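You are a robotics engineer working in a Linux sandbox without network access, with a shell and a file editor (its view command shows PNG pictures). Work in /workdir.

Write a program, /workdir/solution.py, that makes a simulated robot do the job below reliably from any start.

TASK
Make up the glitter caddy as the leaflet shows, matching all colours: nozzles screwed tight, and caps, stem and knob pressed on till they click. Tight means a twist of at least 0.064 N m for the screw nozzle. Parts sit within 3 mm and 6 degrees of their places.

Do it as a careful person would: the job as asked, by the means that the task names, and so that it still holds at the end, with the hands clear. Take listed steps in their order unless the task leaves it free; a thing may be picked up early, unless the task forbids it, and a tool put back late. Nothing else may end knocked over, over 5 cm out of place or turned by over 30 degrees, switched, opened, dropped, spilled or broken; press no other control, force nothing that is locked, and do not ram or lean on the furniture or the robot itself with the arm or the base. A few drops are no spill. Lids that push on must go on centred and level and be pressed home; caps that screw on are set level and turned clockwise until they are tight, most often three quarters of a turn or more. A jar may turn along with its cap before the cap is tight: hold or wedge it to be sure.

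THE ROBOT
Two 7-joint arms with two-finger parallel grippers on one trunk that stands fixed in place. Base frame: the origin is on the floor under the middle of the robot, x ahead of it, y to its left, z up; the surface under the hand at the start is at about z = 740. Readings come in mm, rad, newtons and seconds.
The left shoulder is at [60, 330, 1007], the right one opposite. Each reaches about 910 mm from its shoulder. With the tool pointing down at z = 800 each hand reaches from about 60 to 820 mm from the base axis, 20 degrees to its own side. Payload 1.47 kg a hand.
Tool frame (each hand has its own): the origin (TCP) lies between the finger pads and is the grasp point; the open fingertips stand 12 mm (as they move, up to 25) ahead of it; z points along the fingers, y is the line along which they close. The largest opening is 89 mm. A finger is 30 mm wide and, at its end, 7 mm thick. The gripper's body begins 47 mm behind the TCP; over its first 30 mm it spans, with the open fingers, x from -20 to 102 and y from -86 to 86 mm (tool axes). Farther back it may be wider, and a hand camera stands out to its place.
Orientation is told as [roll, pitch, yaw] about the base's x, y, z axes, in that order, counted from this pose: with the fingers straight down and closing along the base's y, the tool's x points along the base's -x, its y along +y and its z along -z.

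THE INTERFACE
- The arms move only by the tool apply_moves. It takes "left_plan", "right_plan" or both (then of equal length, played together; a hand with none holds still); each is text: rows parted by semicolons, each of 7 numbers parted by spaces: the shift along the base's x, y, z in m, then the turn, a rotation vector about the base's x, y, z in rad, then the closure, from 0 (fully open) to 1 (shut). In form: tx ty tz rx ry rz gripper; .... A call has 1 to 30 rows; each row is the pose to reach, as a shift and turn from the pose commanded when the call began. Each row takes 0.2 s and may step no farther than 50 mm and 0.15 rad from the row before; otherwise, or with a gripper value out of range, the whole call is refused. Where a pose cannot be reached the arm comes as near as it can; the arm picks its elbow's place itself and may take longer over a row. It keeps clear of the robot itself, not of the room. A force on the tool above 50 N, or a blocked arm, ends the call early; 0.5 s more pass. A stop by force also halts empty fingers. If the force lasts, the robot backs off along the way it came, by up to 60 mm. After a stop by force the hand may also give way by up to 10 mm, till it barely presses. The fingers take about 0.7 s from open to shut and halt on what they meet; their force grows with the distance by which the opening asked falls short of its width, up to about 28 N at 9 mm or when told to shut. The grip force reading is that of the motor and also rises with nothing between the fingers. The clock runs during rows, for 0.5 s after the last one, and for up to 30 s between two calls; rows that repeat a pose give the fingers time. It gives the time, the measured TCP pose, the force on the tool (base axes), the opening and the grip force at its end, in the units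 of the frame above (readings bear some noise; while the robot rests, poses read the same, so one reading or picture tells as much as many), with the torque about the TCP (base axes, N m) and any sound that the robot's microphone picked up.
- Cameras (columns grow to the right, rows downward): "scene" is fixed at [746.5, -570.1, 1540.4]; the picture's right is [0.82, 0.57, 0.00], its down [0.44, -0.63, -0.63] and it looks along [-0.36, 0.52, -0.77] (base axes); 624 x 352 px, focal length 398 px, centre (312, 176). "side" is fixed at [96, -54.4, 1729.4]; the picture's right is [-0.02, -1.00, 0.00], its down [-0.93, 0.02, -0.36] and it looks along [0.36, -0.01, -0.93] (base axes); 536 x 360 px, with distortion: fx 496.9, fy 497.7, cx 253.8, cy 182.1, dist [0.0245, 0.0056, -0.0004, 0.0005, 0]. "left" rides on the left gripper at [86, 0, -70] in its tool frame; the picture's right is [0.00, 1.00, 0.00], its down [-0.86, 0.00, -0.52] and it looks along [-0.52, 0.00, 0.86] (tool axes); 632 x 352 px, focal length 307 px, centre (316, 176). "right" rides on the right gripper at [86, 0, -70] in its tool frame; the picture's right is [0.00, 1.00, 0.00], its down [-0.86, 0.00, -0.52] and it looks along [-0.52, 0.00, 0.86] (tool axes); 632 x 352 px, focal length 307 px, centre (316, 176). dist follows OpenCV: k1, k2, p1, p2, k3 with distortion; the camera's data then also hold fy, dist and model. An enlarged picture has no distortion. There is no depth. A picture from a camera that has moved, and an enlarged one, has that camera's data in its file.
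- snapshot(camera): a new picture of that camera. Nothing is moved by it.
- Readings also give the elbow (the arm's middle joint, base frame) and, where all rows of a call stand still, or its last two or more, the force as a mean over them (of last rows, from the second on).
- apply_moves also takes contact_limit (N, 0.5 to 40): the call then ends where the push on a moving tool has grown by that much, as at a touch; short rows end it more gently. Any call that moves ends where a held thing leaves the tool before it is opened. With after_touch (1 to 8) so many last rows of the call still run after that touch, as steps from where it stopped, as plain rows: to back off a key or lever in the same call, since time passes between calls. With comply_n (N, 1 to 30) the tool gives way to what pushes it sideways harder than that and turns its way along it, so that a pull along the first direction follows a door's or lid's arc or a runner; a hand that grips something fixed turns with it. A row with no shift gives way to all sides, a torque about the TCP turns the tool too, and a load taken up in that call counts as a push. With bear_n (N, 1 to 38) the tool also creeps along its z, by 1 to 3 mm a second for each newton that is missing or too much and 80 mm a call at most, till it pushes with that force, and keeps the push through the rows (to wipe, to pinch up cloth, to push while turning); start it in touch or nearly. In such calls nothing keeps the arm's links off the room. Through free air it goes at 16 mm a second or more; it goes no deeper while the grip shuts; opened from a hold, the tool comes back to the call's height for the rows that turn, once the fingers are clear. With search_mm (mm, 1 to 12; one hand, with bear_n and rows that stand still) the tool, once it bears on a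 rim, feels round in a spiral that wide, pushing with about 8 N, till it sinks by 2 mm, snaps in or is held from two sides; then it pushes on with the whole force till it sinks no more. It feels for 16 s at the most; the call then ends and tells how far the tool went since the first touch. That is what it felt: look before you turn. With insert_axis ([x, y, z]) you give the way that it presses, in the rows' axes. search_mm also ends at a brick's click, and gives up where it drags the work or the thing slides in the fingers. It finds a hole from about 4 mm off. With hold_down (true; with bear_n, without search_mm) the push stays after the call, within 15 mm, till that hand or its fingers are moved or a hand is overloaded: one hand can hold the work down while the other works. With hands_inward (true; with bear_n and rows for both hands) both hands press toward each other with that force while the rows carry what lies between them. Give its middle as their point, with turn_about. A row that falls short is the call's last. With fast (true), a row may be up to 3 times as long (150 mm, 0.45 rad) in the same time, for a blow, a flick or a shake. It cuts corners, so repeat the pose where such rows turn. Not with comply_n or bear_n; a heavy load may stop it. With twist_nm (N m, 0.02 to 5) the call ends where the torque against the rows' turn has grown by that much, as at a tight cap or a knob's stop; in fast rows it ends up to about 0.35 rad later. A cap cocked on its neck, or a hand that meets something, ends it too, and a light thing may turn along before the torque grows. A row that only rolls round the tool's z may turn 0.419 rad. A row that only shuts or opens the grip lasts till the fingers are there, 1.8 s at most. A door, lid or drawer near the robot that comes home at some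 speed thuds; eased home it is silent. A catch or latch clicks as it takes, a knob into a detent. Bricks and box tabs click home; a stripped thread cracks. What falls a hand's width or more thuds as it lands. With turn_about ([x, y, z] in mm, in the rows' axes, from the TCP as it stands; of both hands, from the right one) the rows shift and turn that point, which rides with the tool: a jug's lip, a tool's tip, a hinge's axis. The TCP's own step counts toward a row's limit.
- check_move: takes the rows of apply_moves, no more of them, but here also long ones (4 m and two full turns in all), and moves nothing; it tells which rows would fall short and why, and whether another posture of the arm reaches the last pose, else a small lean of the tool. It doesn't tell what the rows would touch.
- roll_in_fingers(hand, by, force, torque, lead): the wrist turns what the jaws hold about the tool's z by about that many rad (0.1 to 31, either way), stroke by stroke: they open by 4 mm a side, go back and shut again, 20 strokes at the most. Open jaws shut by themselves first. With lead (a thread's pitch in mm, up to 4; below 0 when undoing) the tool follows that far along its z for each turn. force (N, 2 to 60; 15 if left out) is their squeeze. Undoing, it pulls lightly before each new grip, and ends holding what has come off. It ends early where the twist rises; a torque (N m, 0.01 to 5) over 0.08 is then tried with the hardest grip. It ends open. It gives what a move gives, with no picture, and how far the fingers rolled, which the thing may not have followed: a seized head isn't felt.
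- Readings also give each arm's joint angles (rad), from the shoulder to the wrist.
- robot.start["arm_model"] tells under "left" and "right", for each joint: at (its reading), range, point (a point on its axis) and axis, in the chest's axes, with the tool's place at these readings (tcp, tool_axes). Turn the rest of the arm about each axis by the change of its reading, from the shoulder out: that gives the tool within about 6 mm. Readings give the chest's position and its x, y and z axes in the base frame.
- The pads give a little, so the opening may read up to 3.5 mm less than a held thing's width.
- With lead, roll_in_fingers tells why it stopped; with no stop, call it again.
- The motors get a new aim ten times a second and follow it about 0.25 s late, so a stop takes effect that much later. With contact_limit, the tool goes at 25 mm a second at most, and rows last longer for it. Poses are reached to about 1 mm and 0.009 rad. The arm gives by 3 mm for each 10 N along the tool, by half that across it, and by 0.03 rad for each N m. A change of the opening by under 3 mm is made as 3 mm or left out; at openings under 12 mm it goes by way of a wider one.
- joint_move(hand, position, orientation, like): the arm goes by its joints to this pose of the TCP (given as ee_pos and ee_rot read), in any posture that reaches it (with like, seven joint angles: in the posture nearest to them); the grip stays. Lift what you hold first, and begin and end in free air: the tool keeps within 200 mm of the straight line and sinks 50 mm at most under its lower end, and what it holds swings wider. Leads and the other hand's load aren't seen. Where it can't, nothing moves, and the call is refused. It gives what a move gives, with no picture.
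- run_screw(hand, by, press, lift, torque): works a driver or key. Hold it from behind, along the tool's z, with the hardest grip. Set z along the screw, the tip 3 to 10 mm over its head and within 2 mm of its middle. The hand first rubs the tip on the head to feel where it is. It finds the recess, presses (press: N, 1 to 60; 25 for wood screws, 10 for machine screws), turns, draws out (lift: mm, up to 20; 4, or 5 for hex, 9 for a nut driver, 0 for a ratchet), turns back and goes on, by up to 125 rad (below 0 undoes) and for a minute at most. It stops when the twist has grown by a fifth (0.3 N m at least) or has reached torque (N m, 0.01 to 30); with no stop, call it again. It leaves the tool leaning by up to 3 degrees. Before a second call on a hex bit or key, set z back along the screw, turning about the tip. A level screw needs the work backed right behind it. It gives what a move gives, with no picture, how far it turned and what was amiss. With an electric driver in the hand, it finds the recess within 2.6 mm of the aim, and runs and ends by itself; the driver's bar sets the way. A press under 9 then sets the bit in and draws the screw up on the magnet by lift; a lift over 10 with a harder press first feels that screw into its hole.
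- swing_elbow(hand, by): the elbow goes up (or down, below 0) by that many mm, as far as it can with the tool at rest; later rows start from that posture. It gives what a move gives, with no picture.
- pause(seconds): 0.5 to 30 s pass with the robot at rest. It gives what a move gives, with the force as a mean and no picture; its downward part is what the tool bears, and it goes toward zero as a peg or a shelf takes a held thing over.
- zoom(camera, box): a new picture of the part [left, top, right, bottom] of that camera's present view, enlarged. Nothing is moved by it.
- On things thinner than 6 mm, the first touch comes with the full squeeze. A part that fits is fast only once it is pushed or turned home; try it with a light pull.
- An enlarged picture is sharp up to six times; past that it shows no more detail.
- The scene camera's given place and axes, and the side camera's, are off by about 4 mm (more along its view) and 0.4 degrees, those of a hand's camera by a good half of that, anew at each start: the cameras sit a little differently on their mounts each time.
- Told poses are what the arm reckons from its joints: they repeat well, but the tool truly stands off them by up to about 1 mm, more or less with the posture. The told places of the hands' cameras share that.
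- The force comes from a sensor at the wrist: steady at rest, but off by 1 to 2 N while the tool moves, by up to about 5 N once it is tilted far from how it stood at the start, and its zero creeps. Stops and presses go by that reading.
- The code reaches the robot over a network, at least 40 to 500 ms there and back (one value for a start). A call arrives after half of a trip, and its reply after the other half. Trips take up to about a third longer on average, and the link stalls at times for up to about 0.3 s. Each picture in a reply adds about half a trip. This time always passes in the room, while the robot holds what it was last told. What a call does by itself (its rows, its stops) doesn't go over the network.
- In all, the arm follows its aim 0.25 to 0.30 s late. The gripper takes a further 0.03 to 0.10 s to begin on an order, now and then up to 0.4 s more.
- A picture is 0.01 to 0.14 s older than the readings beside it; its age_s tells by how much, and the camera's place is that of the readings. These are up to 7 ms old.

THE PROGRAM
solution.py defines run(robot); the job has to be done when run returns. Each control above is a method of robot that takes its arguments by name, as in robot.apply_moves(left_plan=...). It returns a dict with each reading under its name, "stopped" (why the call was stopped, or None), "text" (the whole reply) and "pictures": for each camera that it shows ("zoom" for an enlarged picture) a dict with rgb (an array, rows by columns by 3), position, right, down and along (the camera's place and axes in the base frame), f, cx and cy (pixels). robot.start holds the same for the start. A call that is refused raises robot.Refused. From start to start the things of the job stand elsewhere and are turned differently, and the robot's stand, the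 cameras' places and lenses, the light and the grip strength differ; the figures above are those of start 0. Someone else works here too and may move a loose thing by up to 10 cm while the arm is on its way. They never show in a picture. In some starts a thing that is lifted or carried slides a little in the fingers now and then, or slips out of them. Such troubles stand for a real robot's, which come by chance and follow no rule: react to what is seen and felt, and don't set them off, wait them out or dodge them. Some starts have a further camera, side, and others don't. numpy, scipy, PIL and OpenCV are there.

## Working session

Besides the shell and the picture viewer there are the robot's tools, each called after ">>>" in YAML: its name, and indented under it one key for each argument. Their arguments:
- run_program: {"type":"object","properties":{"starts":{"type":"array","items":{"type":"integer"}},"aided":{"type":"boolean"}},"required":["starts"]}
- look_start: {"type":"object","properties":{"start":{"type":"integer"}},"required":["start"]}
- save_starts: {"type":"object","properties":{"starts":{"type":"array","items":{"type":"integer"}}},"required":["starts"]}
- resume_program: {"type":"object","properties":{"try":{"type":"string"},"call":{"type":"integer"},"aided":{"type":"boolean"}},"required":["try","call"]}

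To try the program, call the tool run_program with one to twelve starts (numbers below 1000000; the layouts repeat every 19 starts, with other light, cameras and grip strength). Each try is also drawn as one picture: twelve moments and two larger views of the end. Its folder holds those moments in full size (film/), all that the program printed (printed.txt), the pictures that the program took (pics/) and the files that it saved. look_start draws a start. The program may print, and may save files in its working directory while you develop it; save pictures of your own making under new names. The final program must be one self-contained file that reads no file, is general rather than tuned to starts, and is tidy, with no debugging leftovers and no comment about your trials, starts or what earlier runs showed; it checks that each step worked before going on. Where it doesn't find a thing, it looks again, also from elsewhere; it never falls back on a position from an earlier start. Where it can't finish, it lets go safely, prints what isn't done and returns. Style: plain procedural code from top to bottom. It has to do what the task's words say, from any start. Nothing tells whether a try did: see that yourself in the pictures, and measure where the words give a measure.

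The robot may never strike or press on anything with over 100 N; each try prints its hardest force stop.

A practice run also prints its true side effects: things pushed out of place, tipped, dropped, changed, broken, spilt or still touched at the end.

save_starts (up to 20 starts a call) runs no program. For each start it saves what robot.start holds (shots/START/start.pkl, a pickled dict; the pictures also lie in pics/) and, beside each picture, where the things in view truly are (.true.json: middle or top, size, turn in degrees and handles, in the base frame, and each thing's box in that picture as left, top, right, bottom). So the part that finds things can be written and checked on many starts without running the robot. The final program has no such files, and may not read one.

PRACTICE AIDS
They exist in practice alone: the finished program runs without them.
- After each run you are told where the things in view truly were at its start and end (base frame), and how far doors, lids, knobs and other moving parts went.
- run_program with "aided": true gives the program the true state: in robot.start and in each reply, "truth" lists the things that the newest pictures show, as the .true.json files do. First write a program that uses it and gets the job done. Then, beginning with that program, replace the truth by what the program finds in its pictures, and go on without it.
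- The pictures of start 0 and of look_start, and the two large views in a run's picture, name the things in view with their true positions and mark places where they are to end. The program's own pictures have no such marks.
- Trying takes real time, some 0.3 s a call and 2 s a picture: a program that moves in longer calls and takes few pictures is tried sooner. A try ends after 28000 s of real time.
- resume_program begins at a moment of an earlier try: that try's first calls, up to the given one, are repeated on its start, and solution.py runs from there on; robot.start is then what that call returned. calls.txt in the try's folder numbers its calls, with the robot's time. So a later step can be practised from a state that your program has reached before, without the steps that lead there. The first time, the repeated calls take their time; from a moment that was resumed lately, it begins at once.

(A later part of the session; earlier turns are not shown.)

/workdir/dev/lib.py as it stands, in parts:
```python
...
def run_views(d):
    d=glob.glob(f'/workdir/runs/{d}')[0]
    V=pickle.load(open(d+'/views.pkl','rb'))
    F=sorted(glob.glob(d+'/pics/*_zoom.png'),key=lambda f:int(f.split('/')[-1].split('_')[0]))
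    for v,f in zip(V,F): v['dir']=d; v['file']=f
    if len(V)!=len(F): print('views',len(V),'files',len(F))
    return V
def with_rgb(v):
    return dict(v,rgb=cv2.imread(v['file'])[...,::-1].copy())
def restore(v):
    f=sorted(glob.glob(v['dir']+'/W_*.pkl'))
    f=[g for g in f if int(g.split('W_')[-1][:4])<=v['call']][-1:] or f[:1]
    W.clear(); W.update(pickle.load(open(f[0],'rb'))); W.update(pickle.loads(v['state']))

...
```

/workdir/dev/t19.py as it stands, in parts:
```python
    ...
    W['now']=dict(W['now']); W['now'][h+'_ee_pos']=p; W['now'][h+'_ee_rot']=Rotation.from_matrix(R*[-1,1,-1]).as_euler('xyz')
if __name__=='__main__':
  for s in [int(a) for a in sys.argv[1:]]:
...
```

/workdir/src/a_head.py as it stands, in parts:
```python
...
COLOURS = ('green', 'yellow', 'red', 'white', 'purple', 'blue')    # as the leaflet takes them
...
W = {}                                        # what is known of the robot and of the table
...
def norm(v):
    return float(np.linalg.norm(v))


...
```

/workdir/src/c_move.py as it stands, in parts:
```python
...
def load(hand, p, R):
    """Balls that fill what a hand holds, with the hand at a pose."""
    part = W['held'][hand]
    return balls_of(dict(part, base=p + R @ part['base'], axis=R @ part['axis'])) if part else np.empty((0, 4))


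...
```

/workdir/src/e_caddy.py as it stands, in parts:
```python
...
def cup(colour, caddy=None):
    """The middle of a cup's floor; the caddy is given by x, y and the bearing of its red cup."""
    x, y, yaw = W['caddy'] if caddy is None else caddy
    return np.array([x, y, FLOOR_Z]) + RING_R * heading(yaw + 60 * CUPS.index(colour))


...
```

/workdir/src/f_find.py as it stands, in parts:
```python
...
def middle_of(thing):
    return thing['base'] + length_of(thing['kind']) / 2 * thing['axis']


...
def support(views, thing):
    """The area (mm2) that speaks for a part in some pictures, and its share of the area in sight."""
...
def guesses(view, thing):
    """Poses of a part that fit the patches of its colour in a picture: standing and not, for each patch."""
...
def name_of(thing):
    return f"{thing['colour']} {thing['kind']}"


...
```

```bash
cd /workdir/dev; cat > t43.py <<'E'
from lib import *
import re
for d in sorted(glob.glob('/workdir/runs/'+sys.argv[1]+'_start*')):
    V=pickle.load(open(d+'/views.pkl','rb')); tr=open(d+'/trace.txt').read().split('\n')
    out=[]
    for col in COLOURS:
        i=[k for k,l in enumerate(tr) if l.endswith('screw_tight '+col)]
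        if not i: continue
        c0=int(tr[i[0]].split('#')[1].split()[0]); h=[v for v in V if v['call']>c0][0]
        W.update(pickle.loads(h['state'])); P=cup(col)
        def near(v,name,z): return [t for t in v['truth'] if name in t['name'] and norm((np.array(t['centre'])-P)[:2])<14 and abs(t['centre'][2]-z)<14]
        n0=near(h,'screw nozzle',830); b0=near(h,'bottle',790)
        if not n0 or not b0: out.append(col[:2]+' ?'); continue
        r0=n0[0]['yaw']-b0[0]['yaw']; last=None
        for v in V:
            if v['call']>h['call']:
                n=near(v,'screw nozzle',826); b=near(v,'bottle',790)
                if n and b: last=n[0]['yaw']-b[0]['yaw']
        j=[k for k,l in enumerate(tr) if k>i[0] and ' fit ' in l and '!!' not in l]+[len(tr)]
        tw=[l.split()[4] for l in tr[i[0]:j[0]] if '= tighten' in l]
        out.append('%s z%.0f %3.0f %-12s'%(col[:2],n0[0]['centre'][2],(r0-last)%360 if last is not None else -1,','.join(t[1:] for t in tw)))
    print(d[-2:],*out)
E
python t43.py 034; cat t35.py; sed -n '/443.5 #210/,/462.6/p' ../runs/034_start79/trace.txt | cut -c1-200
```

```text
76 gr z836 316 .10,.11      ye z836 316 .08,.12      re z836 317 .13          wh ? pu z836 317 .10,.16      bl z836 317 .16         
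77 gr z836 317 .14          ye z836 317 .11          re z836 317 .09,.12      wh ? pu z836 317 .11          bl z836 317 .14         
78 gr z836 316 .11          ye z836 316 .11          re z836 318 .13          wh ? pu z836 317 .16          bl z836 317 .10         
79 gr z836 316 .08,.09,.16  ye z836 317 .13          re z836 317 .13          wh ? pu z836 317 .16          bl z836 317 .12         
80 gr z836 317 .10          ye z836 317 .13          re z836 318 .11          wh ? pu z836 316 .12          bl z836 318 .11         
81 gr z836 317 .09,.13      ye z836 316 .10          re z836 317 .11          wh ? pu z836 316 .15          bl z836 318 .12         
82 gr z836 317 .08,.15      ye z836 318 .17          re z836 318 .13          wh ? pu z836 317 .06,.06,.11  bl z836 318 .13         
83 gr z836 316 .10          ye z836 317 .06,.08,.10  re z836 317 .11          wh ? pu z836 316 .12          bl z836 316 .14         
84 gr z836 317 .12          ye z836 317 .13          re z836 317 .12          wh ? pu z836 317 .11          bl z836 318 .11         
85 gr z836 318 .12          ye z836 316 .15          re z836 316 .11          wh ? pu z836 316 .11          bl z836 317 .11         
86 gr z836 317 .12          ye z836 316 .11          re z836 315 .11          wh ? pu z836 316 .13          bl z836 317 .13         
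87 gr z836 317 .12          ye z836 317 .17          re z836 314 .15          wh ? pu z836 316 .13          bl z836 317 .10         
from lib import *
# top view of the hand at the stop, with obstacles; and the hover picture
import re
ims=[];lab=[]
for s,c in [(65,1632),(65,1654),(64,1295),(71,1567),(71,1499),(71,497)]:
    V=run_views(f'031_start{s}'); L=open(V[0]['dir']+'/trace.txt').read().split('\n')
    l=[l for l in L if f'#{c} ' in l and 'conta' in l][0]; P=np.array(re.search(r'\[(.*?)\]',l)[1].split(),float)
    v=[v for v in V if v['call']<=c][-1]; restore(v); R=v['tool'][1]; v=with_rgb(v); im=v['rgb'].copy()
    t=min(W['things'],key=lambda t:norm(middle_of(t)-v['point']))
    for u in W['things']: outline(im,v,u)
    if W['block'] is not None: cv2.polylines(im,[project(v,W['block']+np.array([[23,23,0],[23,-23,0],[-23,-23,0],[-23,23,0]])).astype(np.int32)],True,(255,255,0))
    for b in hand_corners(P,R,v['opening']).reshape(2,-1,8,3)[:,:2].reshape(-1,8,3): cv2.polylines(im,[cv2.convexHull(project(v,b).astype(np.int32))],True,(0,255,255))
    print(s,c,'clear',clearance(P,R,v['opening'],obstacles([t])),'own',clearance(P,R,v['opening'],balls_of(t['kind'],t['base'],t['axis'])),'block',W['block'],'stem',[u['base'] for u in W['things'] if u['kind']=='stem'])
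    ims.append(im); lab.append(f'{s} {c}')
show(ims,3,scale=.9,labels=lab)
  443.5 #210     caddy [490.   90.1 330.1] [('caddy', [490.0, 90.0, 762.0], -90.0, 0)]
  443.5 #210   pick_up right <red bottle [550.6 -35.8 758.6] az-60 el0> [562.3 -56.  774.1] R(120,55,0)
  455.9 #216    = still_there True 
  460.9 #219      . r conta=3.00 [563.6 -55.7 806.5] F [ 0.  -0.3  1.9] Tz0.039 w 35.7 STOP stopped in row 3 (right hand): the force on the tool changed by as much as was asked; the  
  462.6 #220      . r conta=4 [561.7 -55.8 807.4] F [-0.1 -0.3  1.8] Tz0.043 w 35.7 STOP stopped in row 3 (right hand): the force on the tool changed by as much as was asked; the  
```

```bash
cd /workdir/dev; grep ' things ' ../runs/034_start79/trace.txt | grep -o -E '#[0-9]+|<white [^>]*>' | tr '\n' ' '; echo; cat > t44.py <<'E'
from lib import *
# survey errors: each thing of each survey against the next inspect of that thing
import re
for d in sorted(glob.glob('/workdir/runs/'+sys.argv[1]+'_start*')):
    L=open(d+'/trace.txt').read().split('\n'); cur={}; out=[]
    for l in L:
        if '  things' in l:
            cur={m[0]:np.array(m[1].split(),float) for m in re.findall(r'<(\w+ \w+) \[(.*?)\]',l)}; out.append('| #%s n%d'%(l.split('#')[1].split()[0],len(cur)))
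        elif re.search(r'#\d+ +fit ',l): now=' '.join(l.split()[-2:][::-1])
        elif '= inspect None' in l: out.append('NONE '+now+' #'+l.split('#')[1].split()[0])
        elif '= inspect' in l:
            m=re.search(r'<(\w+ \w+) \[(.*?)\]',l)
            if m[1] in cur:
                e=norm(cur.pop(m[1])-np.array(m[2].split(),float))
                if e>4: out.append('%s %.0f'%(m[1],e))
    print(d[-2:],*out)
E
python t44.py 034; python t28.py 2>&1 | head -3; cat t28.py
```

```text
#60 <white bottle [ 593.9 -146.3  777.5] az0 el90> <white nozzle [350.2 274.9 755.8] az-90 el0> <white cap [451.  398.1 753.5] az105 el0> #151 <white bottle [453.  400.5 777.5] az0 el90> <white nozzle [349.6 274.  755.8] az-90 el0> #319 <white bottle [ 593.2 -146.4  777.5] az0 el90> <white nozzle [347.8 272.4 753.6] az-90 el-25> <white cap [453.7 400.  753.5] az105 el0> 
76 | #58 n20 blue cap 5
77 | #61 n20 | #1499 n0 | #1535 n0
78 | #60 n20 NONE red nozzle #463 | #502 n12 | #956 n8
79 | #60 n20 | #151 n18 NONE white bottle #282 | #319 n17
80 | #58 n20 NONE yellow nozzle #513 | #550 n13
81 | #58 n20 red bottle 4
82 | #57 n20 NONE white nozzle #551 | #585 n11
83 | #61 n20 green bottle 9 white cap 4
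84 | #57 n20 green bottle 9 NONE blue nozzle #773 | #808 n9 | #1556 n0 | #1591 n0
85 | #57 n20 green bottle 9 NONE white cap #997 | #1034 n5
86 | #58 n20 NONE green nozzle #263 | #301 n14
87 | #63 n20
Traceback (most recent call last):
  File "/workdir/dev/t28.py", line 2, in <module>
    V=run_views(sys.argv[1]); a,b=int(sys.argv[2]),int(sys.argv[3]); ctx=sys.argv[4] if len(sys.argv)>4 else ''
from lib import *
V=run_views(sys.argv[1]); a,b=int(sys.argv[2]),int(sys.argv[3]); ctx=sys.argv[4] if len(sys.argv)>4 else ''
V=[with_rgb(v) for v in V if a<=v['call']<=b and (not ctx or v['ctx'][-1] in ctx)]
show([v['rgb'] for v in V],3,scale=float(sys.argv[5]) if len(sys.argv)>5 else .7,labels=['%d %s %s'%(v['call'],v['hand'][0],v['ctx'][-1]) for v in V])
```

```bash
cd /workdir/dev; for a in "78 red.nozzle" "82 white.nozzle" "85 white.cap" "80 yellow.nozzle" "84 blue.nozzle" "86 green.nozzle" "83 green.bottle" "84 green.bottle" "85 green.bottle"; do set -- $a; echo -n "$1: "; grep -E ' things |= inspect <' ../runs/034_start$1/trace.txt | grep -o -E "<$2[^>]*>" | head -4| tr '\n' ' '; echo; done; python t28.py 034_start79 112 151 survey .7
```

```text
78: <red nozzle [405.8 410.2 755.8] az-135 el0> <red nozzle [394.1 450.6 749.8] az180 el0> <red nozzle [395.3 450.3 749.5] az-174 el-5> <red nozzle [550.6 365.  756.3] az-90 el2> 
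82: <white nozzle [482.2 364.2 755.8] az15 el0> <white nozzle [510.8 311.8 755.8] az-30 el0> <white nozzle [509.7 311.3 756.1] az-26 el1> <white nozzle [580.3 239.4 756.1] az89 el1> 
85: <white cap [456.1 345.  753.5] az-45 el0> <white cap [377.4 316.2 753.5] az150 el0> <white cap [377.8 315.3 753.5] az151 el0> <white cap [499.3 243.2 753.5] az90 el0> 
80: <yellow nozzle [ 448.6 -402.8  747.6] az90 el-25> <yellow nozzle [ 448.7 -402.1  749.8] az85 el0> <yellow nozzle [ 400.8 -457.3  749.8] az60 el0> <yellow nozzle [ 399.9 -456.2  749.3] az68 el-8> 
84: <blue nozzle [ 507.6 -173.1  755.8] az-15 el0> <blue nozzle [ 508.  -172.7  755.4] az-10 el-6> <blue nozzle [ 491.5 -226.6  755.8] az-45 el0> <blue nozzle [ 492.5 -226.4  755.8] az-47 el0> 
86: <green nozzle [ 273.9 -163.8  749.8] az-75 el0> <green nozzle [ 274.8 -163.7  749.4] az-81 el-6> <green nozzle [ 252.2 -123.9  747.6] az-75 el-25> <green nozzle [ 253.7 -123.5  749.3] az-70 el-8> 
83: <green bottle [ 325.4 -233.3  760.7] az-75 el17> <green bottle [ 322.5 -235.   752.6] az-84 el0> 
84: <green bottle [ 423.9 -322.1  760.7] az-90 el17> <green bottle [ 423.  -324.6  752.6] az-88 el0> 
85: <green bottle [ 463.8 -334.9  760.7] az-90 el17> <green bottle [ 463.2 -337.7  752.6] az-93 el0> 
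```

View /tmp/m.png

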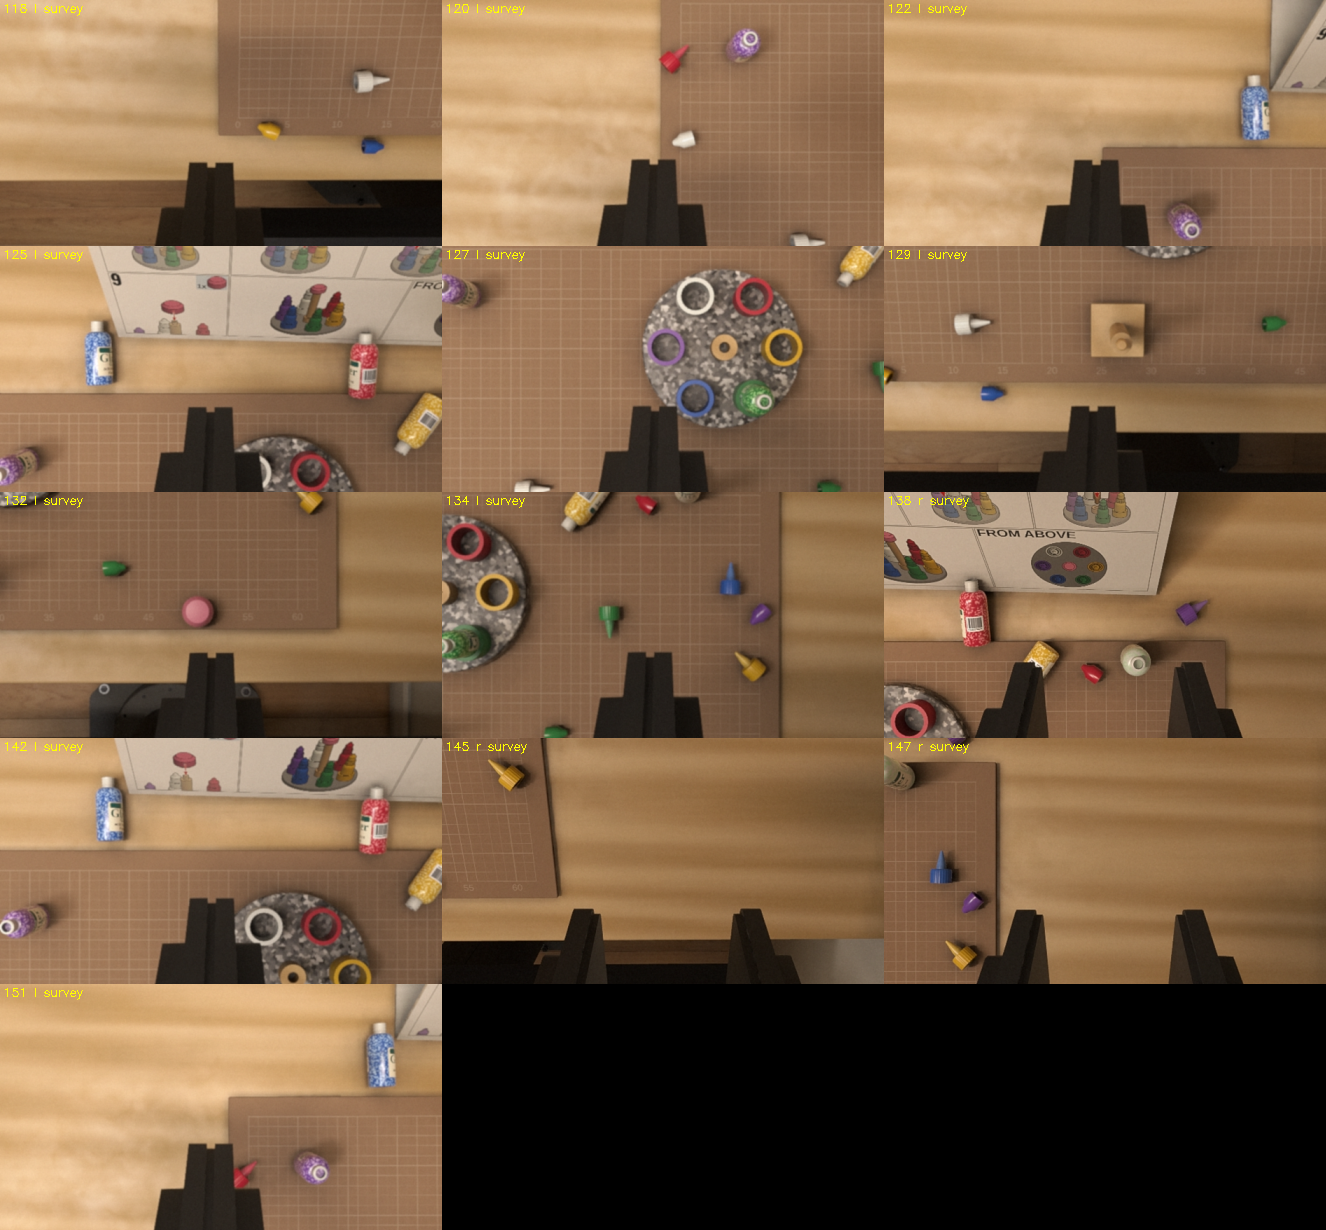

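```bash
cd /workdir/dev; cat > t45.py <<'E'
from lib import *
import lib
# replay all surveys of a batch
def replay(run):
    V=run_views(run); groups=[]; last=None
    for i,v in enumerate(V):
        if v['ctx'][-1]=='survey':
            if last!=i-1: groups.append([])
            groups[-1].append(v); last=i
    return groups
if __name__=='__main__':
  for run in sys.argv[1:]:
    for g in replay(run)[1:]:
        restore(g[-1]); views=[with_rgb(v) for v in g]; old={name_of(t):t for t in W['things']}
        for c in ('white',):
          for kind in ('bottle',):
            for v in views:
                for q in guesses(v,dict(kind=kind,colour=c)):
                    a,s=support(views,q)
                    if s>.1: print(g[-1]['call'],v['call'],name_of(q),middle_of(q),q['axis'],'%.0f %.2f'%(a,s))
        if 'white bottle' in old: print('old',support(views,old['white bottle']))
E
python t45.py 034_start79
```

```text
151 120 white bottle [452.99 400.54 777.5 ] [0. 0. 1.] 204 0.39
151 120 white bottle [349.12 278.72 777.5 ] [0. 0. 1.] 193 0.20
151 125 white bottle [627.63  18.66 771.5 ] [0. 0. 1.] 187 0.22
151 127 white bottle [350.49 277.64 777.5 ] [0. 0. 1.] 196 0.21
151 138 white bottle [ 594.23 -146.32  777.5 ] [0. 0. 1.] 255 0.31
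151 142 white bottle [624.85  19.11 771.5 ] [0. 0. 1.] 168 0.20
old (np.float64(253.47831504540721), np.float64(0.30856774191699265))
319 290 white bottle [355.77 280.62 777.5 ] [0. 0. 1.] 264 0.38
319 294 white bottle [622.43 265.85 771.5 ] [0. 0. 1.] 63 0.10
319 294 white bottle [622.08 266.83 771.5 ] [0. 0. 1.] 66 0.11
319 297 white bottle [ 593.17 -146.37  777.5 ] [0. 0. 1.] 584 0.68
319 297 white bottle [ 592.44 -159.09  766.67] [0.   0.96 0.29] 317 0.22
319 308 white bottle [ 594.14 -146.83  777.5 ] [0. 0. 1.] 582 0.68
```

```bash
cd /workdir/runs; for f in 025_*/trace.txt 031_*/trace.txt 034_*/trace.txt; do n=$(grep -n -E '!!.*(left the tool|did not come along|met nothing|does not go on|askew|not on its place|missed)' $f | cut -d: -f1); for k in $n; do echo "--- $f"; head -$k $f | grep -E 'pick_up [lr]' | tail -1 | cut -c1-140; head -$k $f | grep -E '(set_on|put_down) [lr]' | tail -1 | cut -c1-60;  sed -n "$((k-1)),${k}p" $f | cut -c1-130; tail -n +$k $f | grep -E '= inspect <' | head -1 | cut -c1-120; head -$k $f | grep -E ' caddy \[' | tail -1 | cut -c1-50; done; done
```

```text
--- 025_start60/trace.txt
  712.3 #409   pick_up left <yellow nozzle [ 422.8 -206.7  755.8] az47 el0> [ 424.9 -204.5  774.8] R(227,52,-0)
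  730.8 #420   set_on left
  745.5 #430      . l conta=3.00 [479.5  21.2 836.3] F [ 0.  -0.5  0.7] Tz-0.029 w 19.1  
  745.5 #430    !! set_on the yellow nozzle met nothing at its place
  772.8 #446   = inspect <yellow nozzle [478.2 -82.  757.7] az28 el8> [('nozzle', [479.0, -82.0, 759.0], -61.0, 90)]
  712.3 #409     caddy [492.5  88.3 331. ] [('cadd
--- 025_start60/trace.txt
  792.2 #456   pick_up left <yellow nozzle [478.2 -82.  755.8] az28 el0> [480.9 -80.6 774.8] R(208,52,0)
  803.2 #463   set_on left
  838.1 #489      . l conta=4 [481.1  23.2 836.1] F [-0.4 -0.2  0.2] Tz-0.037 w 18.4  
  838.1 #489    !! set_on the yellow nozzle met nothing at its place
  867.9 #507   = inspect <yellow nozzle [ 432.4 -124.5  755.5] az61 el-5> [('nozzle', [433.0, -124.0, 756.0], -30.0, 90)
  792.2 #456     caddy [492.9  89.  331.2] [('cadd
--- 025_start60/trace.txt
 1721.4 #986   pick_up right <blue nozzle [ 504.7 -187.4  755.8] az-2 el0> [ 497.2 -187.1  772.6] R(20,0,0)
 1530.9 #882   set_on right
 1736.8 #996      . r  [ 497.  -186.4  773. ] F [0.3 0.1 0.7] Tz0.000 w 33.1  
 1738.2 #997    !! pick_up the fingers missed the blue nozzle
 1746.9 #1004  = inspect <blue nozzle [ 504.7 -186.7  756.1] az0 el1> [('nozzle', [505.0, -187.0, 756.0], 89.0, 90)]
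 1565.0 #902      caddy [497.5  85.4 331.1] [('cad
--- 025_start60/trace.txt
 2441.4 #1421  pick_up left <blue cap [278.5 261.3 747.5] az-90 el0> [282.1 261.3 770.5] R(-0,-24,0)
 2386.4 #1386  set_on right
 2457.5 #1431     . l  [282.2 261.  770.8] F [ 0.1 -0.3  0.5] Tz-0.014 w 32.4  
 2458.8 #1432   !! pick_up the fingers missed the blue cap
 2469.9 #1440  = inspect <blue cap [278.5 261.4 747.5] az-91 el0> [('cap', [278.0, 261.0, 747.0], 179.0, 90)]
 2413.1 #1402     caddy [498.4  82.2 331.7] [('cad
--- 025_start61/trace.txt
  721.9 #472   pick_up right <yellow nozzle [ 476.4 -336.7  755.8] az-91 el0> [ 476.2 -342.5  773.5] R(89,58,0)
  734.9 #482   set_on right
  795.5 #519    = stroke (2.21,0.70,True) 
  795.5 #519    !! screw_tight the yellow nozzle sits askew
  947.6 #612   = inspect <red nozzle [361.2 269.6 755.8] az27 el0> [('nozzle', [362.0, 270.0, 756.0], -64.0, 90)]
  763.6 #503      caddy [440.7 -59.3 329.7] [('cad
--- 025_start61/trace.txt
  721.9 #472   pick_up right <yellow nozzle [ 476.4 -336.7  755.8] az-91 el0> [ 476.2 -342.5  773.5] R(89,58,0)
  734.9 #482   set_on right
  827.3 #538    = stroke (0.72,0.40,True) 
  827.3 #538    !! screw_tight the yellow nozzle sits askew
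  947.6 #612   = inspect <red nozzle [361.2 269.6 755.8] az27 el0> [('nozzle', [362.0, 270.0, 756.0], -64.0, 90)]
  807.8 #527      caddy [440.9 -59.1 334.2] [('cad
--- 025_start61/trace.txt
 1000.9 #645   pick_up right <red nozzle [425.9 189.6 755.8] az-59 el0> [427.4 187.  774.8] R(121,52,0)
 1015.8 #654   set_on right
 1093.8 #704    = stroke (2.76,1.00,True) 
 1093.8 #704    !! screw_tight the red nozzle sits askew
 1269.0 #813   = inspect <white nozzle [385.9 160.3 755.8] az4 el0> []
 1058.7 #686      caddy [441.6 -58.5 330. ] [('cad
--- 025_start61/trace.txt
 1000.9 #645   pick_up right <red nozzle [425.9 189.6 755.8] az-59 el0> [427.4 187.  774.8] R(121,52,0)
 1015.8 #654   set_on right
 1112.9 #718    = stroke (0.73,0.40,True) 
 1112.9 #718    !! screw_tight the red nozzle sits askew
 1269.0 #813   = inspect <white nozzle [385.9 160.3 755.8] az4 el0> []
 1097.8 #707      caddy [442.  -58.5 330. ] [('cad
--- 025_start62/trace.txt
  512.3 #315   pick_up left <green nozzle [547.8  92.8 755.8] az60 el0> [549.4  95.4 774.8] R(240,52,-0)
  522.0 #322   set_on left
  583.2 #359    = stroke (0.85,0.20,True) 
  583.2 #359    !! screw_tight the green nozzle sits askew
  742.5 #458   = inspect <yellow nozzle [ 586.6 -382.3  755.8] az177 el0> [('nozzle', [586.0, -383.0, 756.0], 87.0, 90)]
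  539.5 #334      caddy [489.  -59.6 334.7] [('cad
--- 025_start62/trace.txt
  512.3 #315   pick_up left <green nozzle [547.8  92.8 755.8] az60 el0> [549.4  95.4 774.8] R(240,52,-0)
  522.0 #322   set_on left
  607.4 #375    = stroke (2.20,0.80,True) 
  607.4 #375    !! screw_tight the green nozzle sits askew
  742.5 #458   = inspect <yellow nozzle [ 586.6 -382.3  755.8] az177 el0> [('nozzle', [586.0, -383.0, 756.0], 87.0, 90)]
  588.9 #364      caddy [489.3 -60.  330.4] [('cad
--- 025_start62/trace.txt
  512.3 #315   pick_up left <green nozzle [547.8  92.8 755.8] az60 el0> [549.4  95.4 774.8] R(240,52,-0)
  522.0 #322   set_on left
  629.2 #391    = stroke (0.45,0.00,True) 
  629.2 #391    !! screw_tight the green nozzle sits askew
  742.5 #458   = inspect <yellow nozzle [ 586.6 -382.3  755.8] az177 el0> [('nozzle', [586.0, -383.0, 756.0], 87.0, 90)]
  613.0 #380      caddy [489.4 -60.1 334.9] [('cad
--- 025_start63/trace.txt
  589.2 #385   pick_up left <yellow nozzle [ 607.3 -150.8  755.8] az179 el0> [ 604.3 -150.8  774.8] R(-1,52,0)
  602.0 #394   set_on left
  652.6 #424    = stroke (4.03,1.40,True) 
  652.6 #424    !! screw_tight the yellow nozzle sits askew
  832.5 #541   = inspect <red nozzle [323.9 -44.1 749.7] az-48 el-0> [('nozzle', [323.0, -44.0, 750.0], 132.0, 90)]
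  620.3 #408      caddy [546.6  38.  331.2] [('cad
--- 025_start63/trace.txt
  589.2 #385   pick_up left <yellow nozzle [ 607.3 -150.8  755.8] az179 el0> [ 604.3 -150.8  774.8] R(-1,52,0)
  602.0 #394   set_on left
  689.2 #445    = stroke (1.97,0.90,True) 
  689.2 #445    !! screw_tight the yellow nozzle sits askew
  832.5 #541   = inspect <red nozzle [323.9 -44.1 749.7] az-48 el-0> [('nozzle', [323.0, -44.0, 750.0], 132.0, 90)]
  656.8 #427      caddy [546.7  37.7 331.3] [('cad
--- 031_start65/trace.txt
  267.9 #166   pick_up right <white bottle [ 388.5 -210.8  777.5] az0 el90> [ 388.5 -210.8  799. ] R(-60,0,0)
  280.2 #175   set_on right
  282.0 #177      . r  [450.6  -7.4 848. ] F [-0.3 -0.1  0.4] Tz-0.010 w 0.0 STOP stopped in row 7 (right hand): the held thing le
  282.0 #177    !! set_on stopped in row 7 (right hand): the held thing left the tool; the commanded pose is now the measured one
  334.7 #211   = inspect <white bottle [428.9 -78.4 777.5] az0 el90> [('bottle', [429.0, -79.0, 778.0], 17.0, 0)]
  267.9 #166     caddy [491.8  27.7 160.5] [('cadd
--- 031_start65/trace.txt
  933.8 #552   pick_up right <red nozzle [ 574.1 -263.3  761.5] az0 el90> [ 574.1 -263.3  772.6] R(90,0,0)
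  712.9 #437   set_on right
  946.9 #561      . r  [ 574.  -263.5  772.2] F [-0.6 -0.9  1. ] Tz-0.010 w 25.3  
  948.1 #562    !! pick_up the fingers missed the red nozzle
  952.4 #567   = inspect <red nozzle [ 573.3 -261.6  761.5] az0 el90> [('cap', [574.0, -264.0, 753.0], -1.0, 90)]
  933.8 #552     caddy [491.8  25.6 160. ] [('cadd
--- 031_start65/trace.txt
  956.8 #571   pick_up right <red nozzle [ 573.3 -261.6  761.5] az0 el90> [ 573.3 -261.6  772.6] R(75,0,0)
  712.9 #437   set_on right
  970.4 #580      . r  [ 573.4 -262.1  773.2] F [-0.5 -0.4  1.2] Tz-0.010 w 25.3  
  971.5 #581    !! pick_up the fingers missed the red nozzle
  978.2 #588   = inspect <red nozzle [ 572.3 -262.1  761.5] az0 el90> [('cap', [572.0, -264.0, 753.0], -15.0, 90)]
  956.8 #571     caddy [491.7  25.8 160.1] [('cadd
--- 031_start65/trace.txt
  983.8 #592   pick_up right <red nozzle [ 572.3 -262.1  761.5] az0 el90> [ 572.3 -262.1  772.6] R(0,0,0)
  997.1 #601   set_on right
 1044.2 #627       . r conta=3.00 [439.7  44.4 861. ] F [-0.6 -0.3  1.1] Tz-0.010 w 0.0  
 1044.2 #627     !! feel_top the red nozzle is not on its place
 1101.9 #666   = inspect <red nozzle [365.1 212.5 755.9] az-7 el1> [('nozzle', [365.0, 212.0, 756.0], -97.0, 90)]
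 1012.3 #613      caddy [491.7  25.8 160.1] [('cad
--- 031_start65/trace.txt
 2450.6 #1427  pick_up left <yellow cap [481.2 183.8 753.5] az132 el0> [487.7 183.8 776.1] R(-48,-0,12)
 2405.8 #1391  set_on right
 2464.2 #1436     . l  [494.1 184.1 782. ] F [-0.8  0.   1.5] Tz-0.037 w 10.9  
 2465.3 #1437   !! pick_up the fingers missed the yellow cap
 2522.4 #1482  = inspect <yellow cap [512.9 208.1 753.5] az132 el0> [('cap', [513.0, 208.0, 753.0], -138.0, 90)]
 2424.5 #1405     caddy [497.3  32.3 159.1] [('cad
--- 031_start65/trace.txt
 3215.4 #1954  pick_up right <wood stem [346.9  98.8 810.5] az0 el90> [346.9  98.8 854.1] R(60,0,0)
 3228.5 #1963  set_on right
 3394.9 #2101      . r conta=3.00 [497.6  32.1 896.9] F [-1.4 -1.8  1.3] Tz0.010 w 0.0  
 3394.9 #2101    !! feel_top the wood stem is not on its place
 3436.4 #2134  = inspect <wood stem [344.1  94.6 810.5] az0 el90> []
 3386.8 #2097     caddy [497.3  32.  159.1] [('cad
--- 031_start65/trace.txt
 3438.4 #2136  pick_up right <wood stem [344.1  94.6 810.5] az0 el90> [344.1  94.6 854.1] R(15,0,0)
 3228.5 #1963  set_on right
 3451.2 #2145     . r  [344.1  93.8 854.2] F [-1.5 -1.5  1.5] Tz0.010 w 10.9  
 3452.3 #2146   !! pick_up the fingers missed the wood stem
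 3458.1 #2151  = inspect <wood stem [344.4  94.2 810.5] az0 el90> []
 3438.4 #2136    caddy [497.2  31.9 159.1] [('cadd
--- 031_start65/trace.txt
 3460.1 #2153  pick_up right <wood stem [344.4  94.2 810.5] az0 el90> [344.4  94.2 854.1] R(-45,0,0)
 3228.5 #1963  set_on right
 3472.5 #2162     . r  [344.6  94.  854.3] F [-0.9 -1.6  1.6] Tz0.010 w 10.9  
 3473.7 #2163   !! pick_up the fingers missed the wood stem
 3479.2 #2168  = inspect <wood stem [344.4  94.2 810.5] az0 el90> []
 3460.1 #2153    caddy [497.6  32.1 159. ] [('cadd
--- 031_start65/trace.txt
 3481.3 #2170  pick_up right <wood stem [344.4  94.2 810.5] az0 el90> [344.4  94.2 854.1] R(0,0,0)
 3228.5 #1963  set_on right
 3494.0 #2179     . r  [344.4  94.7 853.5] F [-1.1 -1.5  1.3] Tz0.011 w 10.9  
 3495.2 #2180   !! pick_up the fingers missed the wood stem
 3500.5 #2185  = inspect <wood stem [344.4  94.1 810.5] az0 el90> []
 3481.3 #2170    caddy [497.5  32.2 159.1] [('cadd
--- 031_start65/trace.txt
 3502.5 #2187  pick_up right <wood stem [344.4  94.1 810.5] az0 el90> [344.4  94.1 854.1] R(45,0,0)
 3228.5 #1963  set_on right
 3515.4 #2196     . r  [344.8  94.1 854.6] F [-1.5 -1.6  1. ] Tz0.020 w 10.9  
 3516.5 #2197   !! pick_up the fingers missed the wood stem
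 3523.5 #2203  = inspect <wood stem [344.4  94.6 810.5] az0 el90> []
 3502.5 #2187    caddy [497.5  32.2 159. ] [('cadd
--- 031_start65/trace.txt
 3525.5 #2205  pick_up right <wood stem [344.4  94.6 810.5] az0 el90> [344.4  94.6 854.1] R(90,0,0)
 3228.5 #1963  set_on right
 3539.6 #2214     . r  [343.6  95.3 853.4] F [-1.6 -1.5  1.1] Tz0.020 w 10.9  
 3540.7 #2215   !! pick_up the fingers missed the wood stem
 3546.6 #2221  = inspect <wood stem [343.4  94.6 810.5] az0 el90> []
 3525.5 #2205    caddy [497.3  32.  159.1] [('cadd
--- 031_start65/trace.txt
 3548.6 #2223  pick_up right <wood stem [343.4  94.6 810.5] az0 el90> [343.4  94.6 854.1] R(120,0,0)
 3228.5 #1963  set_on right
 3561.2 #2232     . r  [343.2  95.1 853.7] F [-1.5 -1.   1.4] Tz0.020 w 10.9  
 3562.6 #2233   !! pick_up the fingers missed the wood stem
 3548.6 #2223    caddy [497.5  32.  159. ] [('cadd
--- 031_start68/trace.txt
 3380.5 #1778  pick_up left <pink knob [379.1  27.1 750. ] az0 el90> [379.1  27.1 772.3] R(240,0,0)
 3394.1 #1786  set_on left
 3434.8 #1817      . l conta=3.00 [597.  186.1 909.5] F [ 0.4  0.3 -0.9] Tz-0.030 w 0.0  
 3434.8 #1817    !! feel_top the pink knob is not on its place
 3426.3 #1813     caddy [596.5 186.4 327.2] [('cad
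--- 031_start69/trace.txt
  600.0 #354   pick_up left <green nozzle [227.8 -27.  749.7] az-37 el-1> [221.9 -22.5 772.6] R(-37,0,0)
  573.8 #338   set_on left
  614.1 #363      . l  [221.2 -26.5 780.2] F [-0.7  0.7  4. ] Tz-0.020 w 10.8  
  615.3 #364    !! pick_up the fingers missed the green nozzle
  628.1 #373   = inspect <green nozzle [226.7 -11.2 749.8] az92 el0> [('cap', [229.0, -19.0, 747.0], 51.0, 90)]
  563.8 #331     caddy [440.2  -9.8 330.1] [('cadd
--- 031_start69/trace.txt
  628.1 #373   pick_up left <green nozzle [226.7 -11.2 749.8] az92 el0> [226.9 -18.7 772.6] R(-88,0,0)
  573.8 #338   set_on left
  641.0 #381      . l  [227.1 -18.8 771.5] F [-0.1  0.2  0.8] Tz-0.020 w 25.2  
  642.3 #382    !! pick_up the fingers missed the green nozzle
  653.1 #391   = inspect <green nozzle [228.  -29.5 749.8] az-89 el0> [('cap', [227.0, -25.0, 747.0], 1.0, 90)]
  563.8 #331     caddy [440.2  -9.8 330.1] [('cadd
--- 031_start69/trace.txt
  653.1 #391   pick_up right <green nozzle [228.  -29.5 749.8] az-89 el0> [228.  -22.  772.6] R(91,0,0)
  573.8 #338   set_on left
  671.9 #402      . r  [228.6 -21.2 778. ] F [ 0.2 -0.3  0.2] Tz0.000 w 24.0  
  673.1 #403    !! pick_up the fingers missed the green nozzle
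  685.3 #413   = inspect <green nozzle [231.1 -26.9 749.5] az-92 el-5> [('cap', [231.0, -22.0, 747.0], -2.0, 90)]
  563.8 #331     caddy [440.2  -9.8 330.1] [('cadd
--- 031_start69/trace.txt
  685.3 #413   pick_up left <green nozzle [231.1 -26.9 749.8] az-92 el0> [231.4 -19.4 772.6] R(268,0,0)
  573.8 #338   set_on left
  703.2 #424      . l  [231.3 -19.5 772.2] F [0.  0.6 1. ] Tz-0.010 w 24.8  
  704.5 #425    !! pick_up the fingers missed the green nozzle
  721.1 #435   = inspect <green nozzle [231.7 -20.4 755.5] az0 el90> [('cap', [231.0, -22.0, 747.0], -2.0, 90)]
  563.8 #331     caddy [440.2  -9.8 330.1] [('cadd
--- 031_start69/trace.txt
  725.5 #439   pick_up left <green nozzle [231.7 -20.4 755.5] az0 el90> [229.8 -21.5 769.6] R(210,-15,-0)
  740.7 #448   set_on left
  776.3 #469       . l conta=3.00 [392.5 -37.2 861.3] F [-0.1  0.8  0.9] Tz-0.020 w 0.0  
  776.3 #469     !! feel_top the green nozzle is not on its place
  827.5 #507   = inspect <green nozzle [296.8 215.4 756.1] az147 el1> [('nozzle', [297.0, 215.0, 756.0], 57.0, 90)]
  752.2 #458      caddy [440.1 -10.  330.1] [('cad
--- 031_start69/trace.txt
  876.5 #533   pick_up left <green nozzle [450.  216.4 755.8] az59 el0> [451.5 219.  774.8] R(239,52,-0)
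  889.8 #543   set_on left
  933.4 #571       . l conta=3.00 [392.2 -37.8 860.8] F [-0.2  0.4  0.9] Tz-0.030 w 0.0  
  933.4 #571     !! feel_top the green nozzle is not on its place
  980.2 #608   = inspect <green nozzle [ 397.3 -127.9  754.8] az93 el-13> [('nozzle', [398.0, -127.0, 756.0], -180.0, 90
  908.3 #558      caddy [440.1 -10.  330.1] [('cad
--- 031_start71/trace.txt
  361.1 #182   pick_up right <red bottle [504.   99.5 758.6] az-60 el0> [515.6  79.2 774.1] R(120,55,0)
  381.3 #193   set_on right
  383.3 #195      . r  [515.3  78.4 931.9] F [ 0.2  0.8 -0.3] Tz-0.005 w 0.0 STOP stopped in row 3 (right hand): the held thing le
  383.3 #195    !! set_on stopped in row 3 (right hand): the held thing left the tool; the commanded pose is now the measured one
  450.1 #232   = inspect <red bottle [477.8 214.6 777.5] az0 el90> [('bottle', [477.0, 215.0, 777.0], -73.0, 0)]
  361.1 #182     caddy [441.6 -52.6 331.1] [('cadd
--- 031_start71/trace.txt
 1854.6 #963   pick_up right <red nozzle [450.5 173.  755.8] az-60 el0> [452.  170.4 774.8] R(120,52,0)
 1874.1 #974   set_on right
 1890.2 #984      . r conta=3.00 [480.5 -59.9 830.8] F [-0.1 -0.4  0.6] Tz0.007 w 19.2  
 1890.2 #984    !! set_on the red nozzle met nothing at its place
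 1919.9 #1002  = inspect <red nozzle [513.1 128.  756.6] az121 el-39> [('bottle', [508.0, 127.0, 758.0], 43.0, 90)]
 1854.6 #963     caddy [444.9 -47.4 330.3] [('cadd
--- 031_start71/trace.txt
 1919.9 #1002  pick_up left <red nozzle [513.1 128.  756.6] az121 el-39> [522.8 130.7 782.9] R(-59,26,24)
 1891.6 #985    put_down right
 1938.3 #1012     . l  [522.9 129.4 782.4] F [ 0.1 -0.8  1.4] Tz-0.029 w 36.9  
 1939.8 #1013   !! pick_up the fingers missed the red nozzle
 1952.8 #1022  = inspect <red nozzle [514.7 127.6 756.7] az121 el-39> [('bottle', [510.0, 127.0, 758.0], 40.0, 90)]
 1854.6 #963     caddy [444.9 -47.4 330.3] [('cadd
--- 031_start71/trace.txt
 1952.8 #1022  pick_up left <red nozzle [514.7 127.6 756.7] az121 el-39> [514.6 127.8 778.5] R(-59,36,0)
 1891.6 #985    put_down right
 1972.1 #1032     . l  [514.4 127.8 778.5] F [-0.5 -2.3  1.3] Tz-0.026 w 36.3  
 1973.5 #1033   !! pick_up the fingers missed the red nozzle
 1987.2 #1042  = inspect <red nozzle [514.7 128.4 756.3] az133 el-37> [('bottle', [512.0, 130.0, 758.0], 33.0, 90)]
 1854.6 #963     caddy [444.9 -47.4 330.3] [('cadd
--- 031_start71/trace.txt
 1987.2 #1042  pick_up left <red nozzle [514.7 128.4 756.3] az133 el-37> [524.6 131.4 781.7] R(-47,13,24)
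 1891.6 #985    put_down right
 2006.3 #1052     . l  [524.6 130.9 781.6] F [ 0.4 -0.7  1.2] Tz-0.034 w 36.3  
 2007.8 #1053   !! pick_up the fingers missed the red nozzle
 2022.0 #1062  = inspect <red nozzle [514.7 128.4 756.2] az139 el-37> [('bottle', [512.0, 130.0, 758.0], 38.0, 90)]
 1854.6 #963     caddy [444.9 -47.4 330.3] [('cadd
--- 031_start71/trace.txt
 2022.0 #1062  pick_up left <red nozzle [514.7 128.4 756.2] az139 el-37> [519.3 129.9 780.3] R(-41,24,12)
 1891.6 #985    put_down right
 2040.8 #1072     . l  [519.3 128.9 780.7] F [-0.3 -1.6  0.9] Tz-0.031 w 36.3  
 2042.3 #1073   !! pick_up the fingers missed the red nozzle
 2050.2 #1078  = inspect <red nozzle [518.2 131.1 755.1] az109 el-32> [('bottle', [512.0, 130.0, 759.0], 45.0, 90)]
 1854.6 #963     caddy [444.9 -47.4 330.3] [('cadd
--- 031_start71/trace.txt
 3053.9 #1594  pick_up left <white cap [306.5 -63.4 753.5] az-86 el0> [310.9 -58.7 776.1] R(-86,0,12)
 2942.8 #1525  set_on right
 3068.9 #1603     . l  [313.8 -61.9 784.7] F [0.7 0.  1.4] Tz-0.021 w 10.8  
 3070.4 #1604   !! pick_up the fingers missed the white cap
 3079.9 #1611  = inspect <white cap [307.8 -65.  753.6] az-86 el-2> []
 2967.8 #1541     caddy [446.9 -48.4 329.7] [('cad
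--- 031_start72/trace.txt
  973.6 #487   pick_up right <yellow nozzle [ 550.5 -107.8  755.8] az-91 el0> [ 550.4 -110.9  774.8] R(89,52,0)
  994.6 #498   set_on right
  999.8 #501      . joint_move stopped (right hand): the held thing left the tool; the commanded pose is now the measured one thud
  999.8 #501    !! set_on stopped (right hand): the held thing left the tool; the commanded pose is now the measured one
 1063.4 #536   = inspect <yellow nozzle [269.4 174.4 755.5] az0 el90> [('cap', [271.0, 174.0, 747.0], -21.0, 90)]
  973.6 #487     caddy [493.2  89.8 329.6] [('cadd
--- 031_start72/trace.txt
 1073.0 #541   pick_up right <yellow nozzle [269.4 174.4 755.5] az0 el90> [269.4 174.4 766.6] R(180,0,0)
  994.6 #498   set_on right
 1089.7 #550      . r  [269.5 174.2 767.1] F [0.4 0.4 0.3] Tz-0.020 w 25.1  
 1091.2 #551    !! pick_up the fingers missed the yellow nozzle
 1167.3 #595   = inspect <yellow nozzle [521.3 -68.9 753.6] az-138 el-25> [('nozzle', [521.0, -68.0, 754.0], -43.0, 116)
 1073.0 #541     caddy [493.2  89.9 329.5] [('cadd
--- 031_start73/trace.txt
  709.6 #403   pick_up left <yellow nozzle [ 504.4 -172.7  755.8] az62 el0> [ 505.9 -170.   774.8] R(242,52,-0)
  726.6 #413   set_on left
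  730.7 #417      . l  [ 505.8 -169.7  974.2] F [ 1.8 -0.7 -0.6] Tz0.004 w 0.0 STOP stopped in row 1 (left hand): the held thing l
  730.7 #417    !! set_on stopped in row 1 (left hand): the held thing left the tool; the commanded pose is now the measured one
  783.0 #453   = inspect <yellow nozzle [ 493.9 -224.3  755.8] az-78 el0> [('nozzle', [493.0, -224.0, 756.0], -168.0, 89
  709.6 #403     caddy [445.8  78.5 329.4] [('cadd
--- 031_start73/trace.txt
 2593.8 #1405  pick_up left <yellow cap [255.1 273.5 753.6] az-118 el-0> [261.3 275.1 776.1] R(242,0,12)
 2541.2 #1368  set_on left
 2607.4 #1414     . l  [261.  275.  795.1] F [ 1.  -0.3 -2.2] Tz-0.002 w 0.0 STOP stopped in row 3 (left hand): the held thing lef
 2607.4 #1414   !! pick_up the yellow cap did not come along
 2621.0 #1423  = inspect <yellow cap [255.1 273.5 753.5] az-118 el0> [('cap', [255.0, 274.0, 753.0], -28.0, 90)]
 2566.6 #1385     caddy [447.7  72.5 326.8] [('cad
--- 031_start73/trace.txt
 3069.9 #1704  pick_up left <blue cap [294.1 335.9 753.5] az80 el0> [298.1 330.8 776.1] R(260,0,12)
 3018.0 #1669  set_on right
 3083.2 #1713     . l  [305.8 330.5 782.6] F [ 0.9 -0.7  0.6] Tz-0.011 w 10.9  
 3084.5 #1714   !! pick_up the fingers missed the blue cap
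 3097.9 #1723  = inspect <blue cap [288.6 338.9 753.5] az80 el0> [('cap', [289.0, 340.0, 753.0], 170.0, 90)]
 3045.6 #1686     caddy [447.4  72.4 326.7] [('cad
--- 034_start77/trace.txt
 2601.1 #1426  pick_up right <pink knob [ 347.  -214.1  750. ] az0 el90> [ 348.8 -215.2  769.3] R(-30,-15,0)
 2614.7 #1433  set_on right
 2656.7 #1463      . l conta=3.00 [434.2 119.4 908.6] F [-0.5  0.2  0.1] Tz-0.010 w 0.0  
 2656.7 #1463    !! feel_top the pink knob is not on its place
 2648.2 #1459     caddy [434.6 119.2  78.3] [('cad
--- 034_start78/trace.txt
 1681.8 #909   pick_up right <green cap [526.2 -33.9 753.5] az-60 el0> [531.1 -42.4 773. ] R(120,60,-0)
 1695.0 #919   set_on right
 1696.5 #920      . r  [531.1 -43.1 934.1] F [ 1.  -0.5 -0.9] Tz-0.004 w 0.0 STOP stopped in row 3 (right hand): the held thing le
 1696.5 #920    !! set_on stopped in row 3 (right hand): the held thing left the tool; the commanded pose is now the measured one
 1746.9 #963   = inspect <green cap [504.2   2.1 756.4] az0 el90> [('cap', [505.0, 0.0, 756.0], 142.0, 0)]
 1681.8 #909     caddy [490.8  91.2 330. ] [('cadd
--- 034_start79/trace.txt
  206.9 #99    pick_up left <yellow bottle [498.9 249.4 777.5] az0 el90> [498.9 249.4 799. ] R(60,0,0)
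  226.0 #109   set_on left
  229.6 #111      . joint_move stopped (left hand): the held thing left the tool; the commanded pose is now the measured one None
  229.6 #111    !! set_on stopped (left hand): the held thing left the tool; the commanded pose is now the measured one
  335.9 #158   = inspect <yellow bottle [579.2 -45.9 758.6] az144 el0> [('bottle', [579.0, -46.0, 759.0], -126.0, 90)]
  206.9 #99      caddy [489.8  90.3 329.9] [('cadd
--- 034_start80/trace.txt
  329.2 #169   pick_up right <red bottle [501.7 118.4 758.6] az-61 el0> [513.1  98.  774.1] R(119,55,0)
  349.8 #180   set_on right
  501.2 #277      . r conta=4 [477.2 -73.5 832.6] F [ 0.3 -0.4 -0.7] Tz-0.008 w 24.7 STOP stopped in row 5 (right hand): the force
  502.3 #278    !! set_on the red bottle does not go on
  532.3 #296   = inspect <red bottle [477.5 140.7 758.6] az-60 el0> [('bottle', [478.0, 140.0, 759.0], -150.0, 90)]
  329.2 #169     caddy [440.4 -60.5 330. ] [('cadd
--- 034_start84/trace.txt
 2377.2 #1336  pick_up right <pink knob [ 273.2 -273.9  750. ] az0 el90> [ 277.5 -273.9  770.4] R(0,-28,0)
 2391.6 #1346  set_on right
 2627.1 #1520      . r conta=3.00 [491.9  28.3 908.8] F [ 0.2 -0.1  1. ] Tz0.000 w 0.0  
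 2627.1 #1520    !! feel_top the pink knob is not on its place
 2619.3 #1516     caddy [491.8  28.3 160.1] [('cad
```

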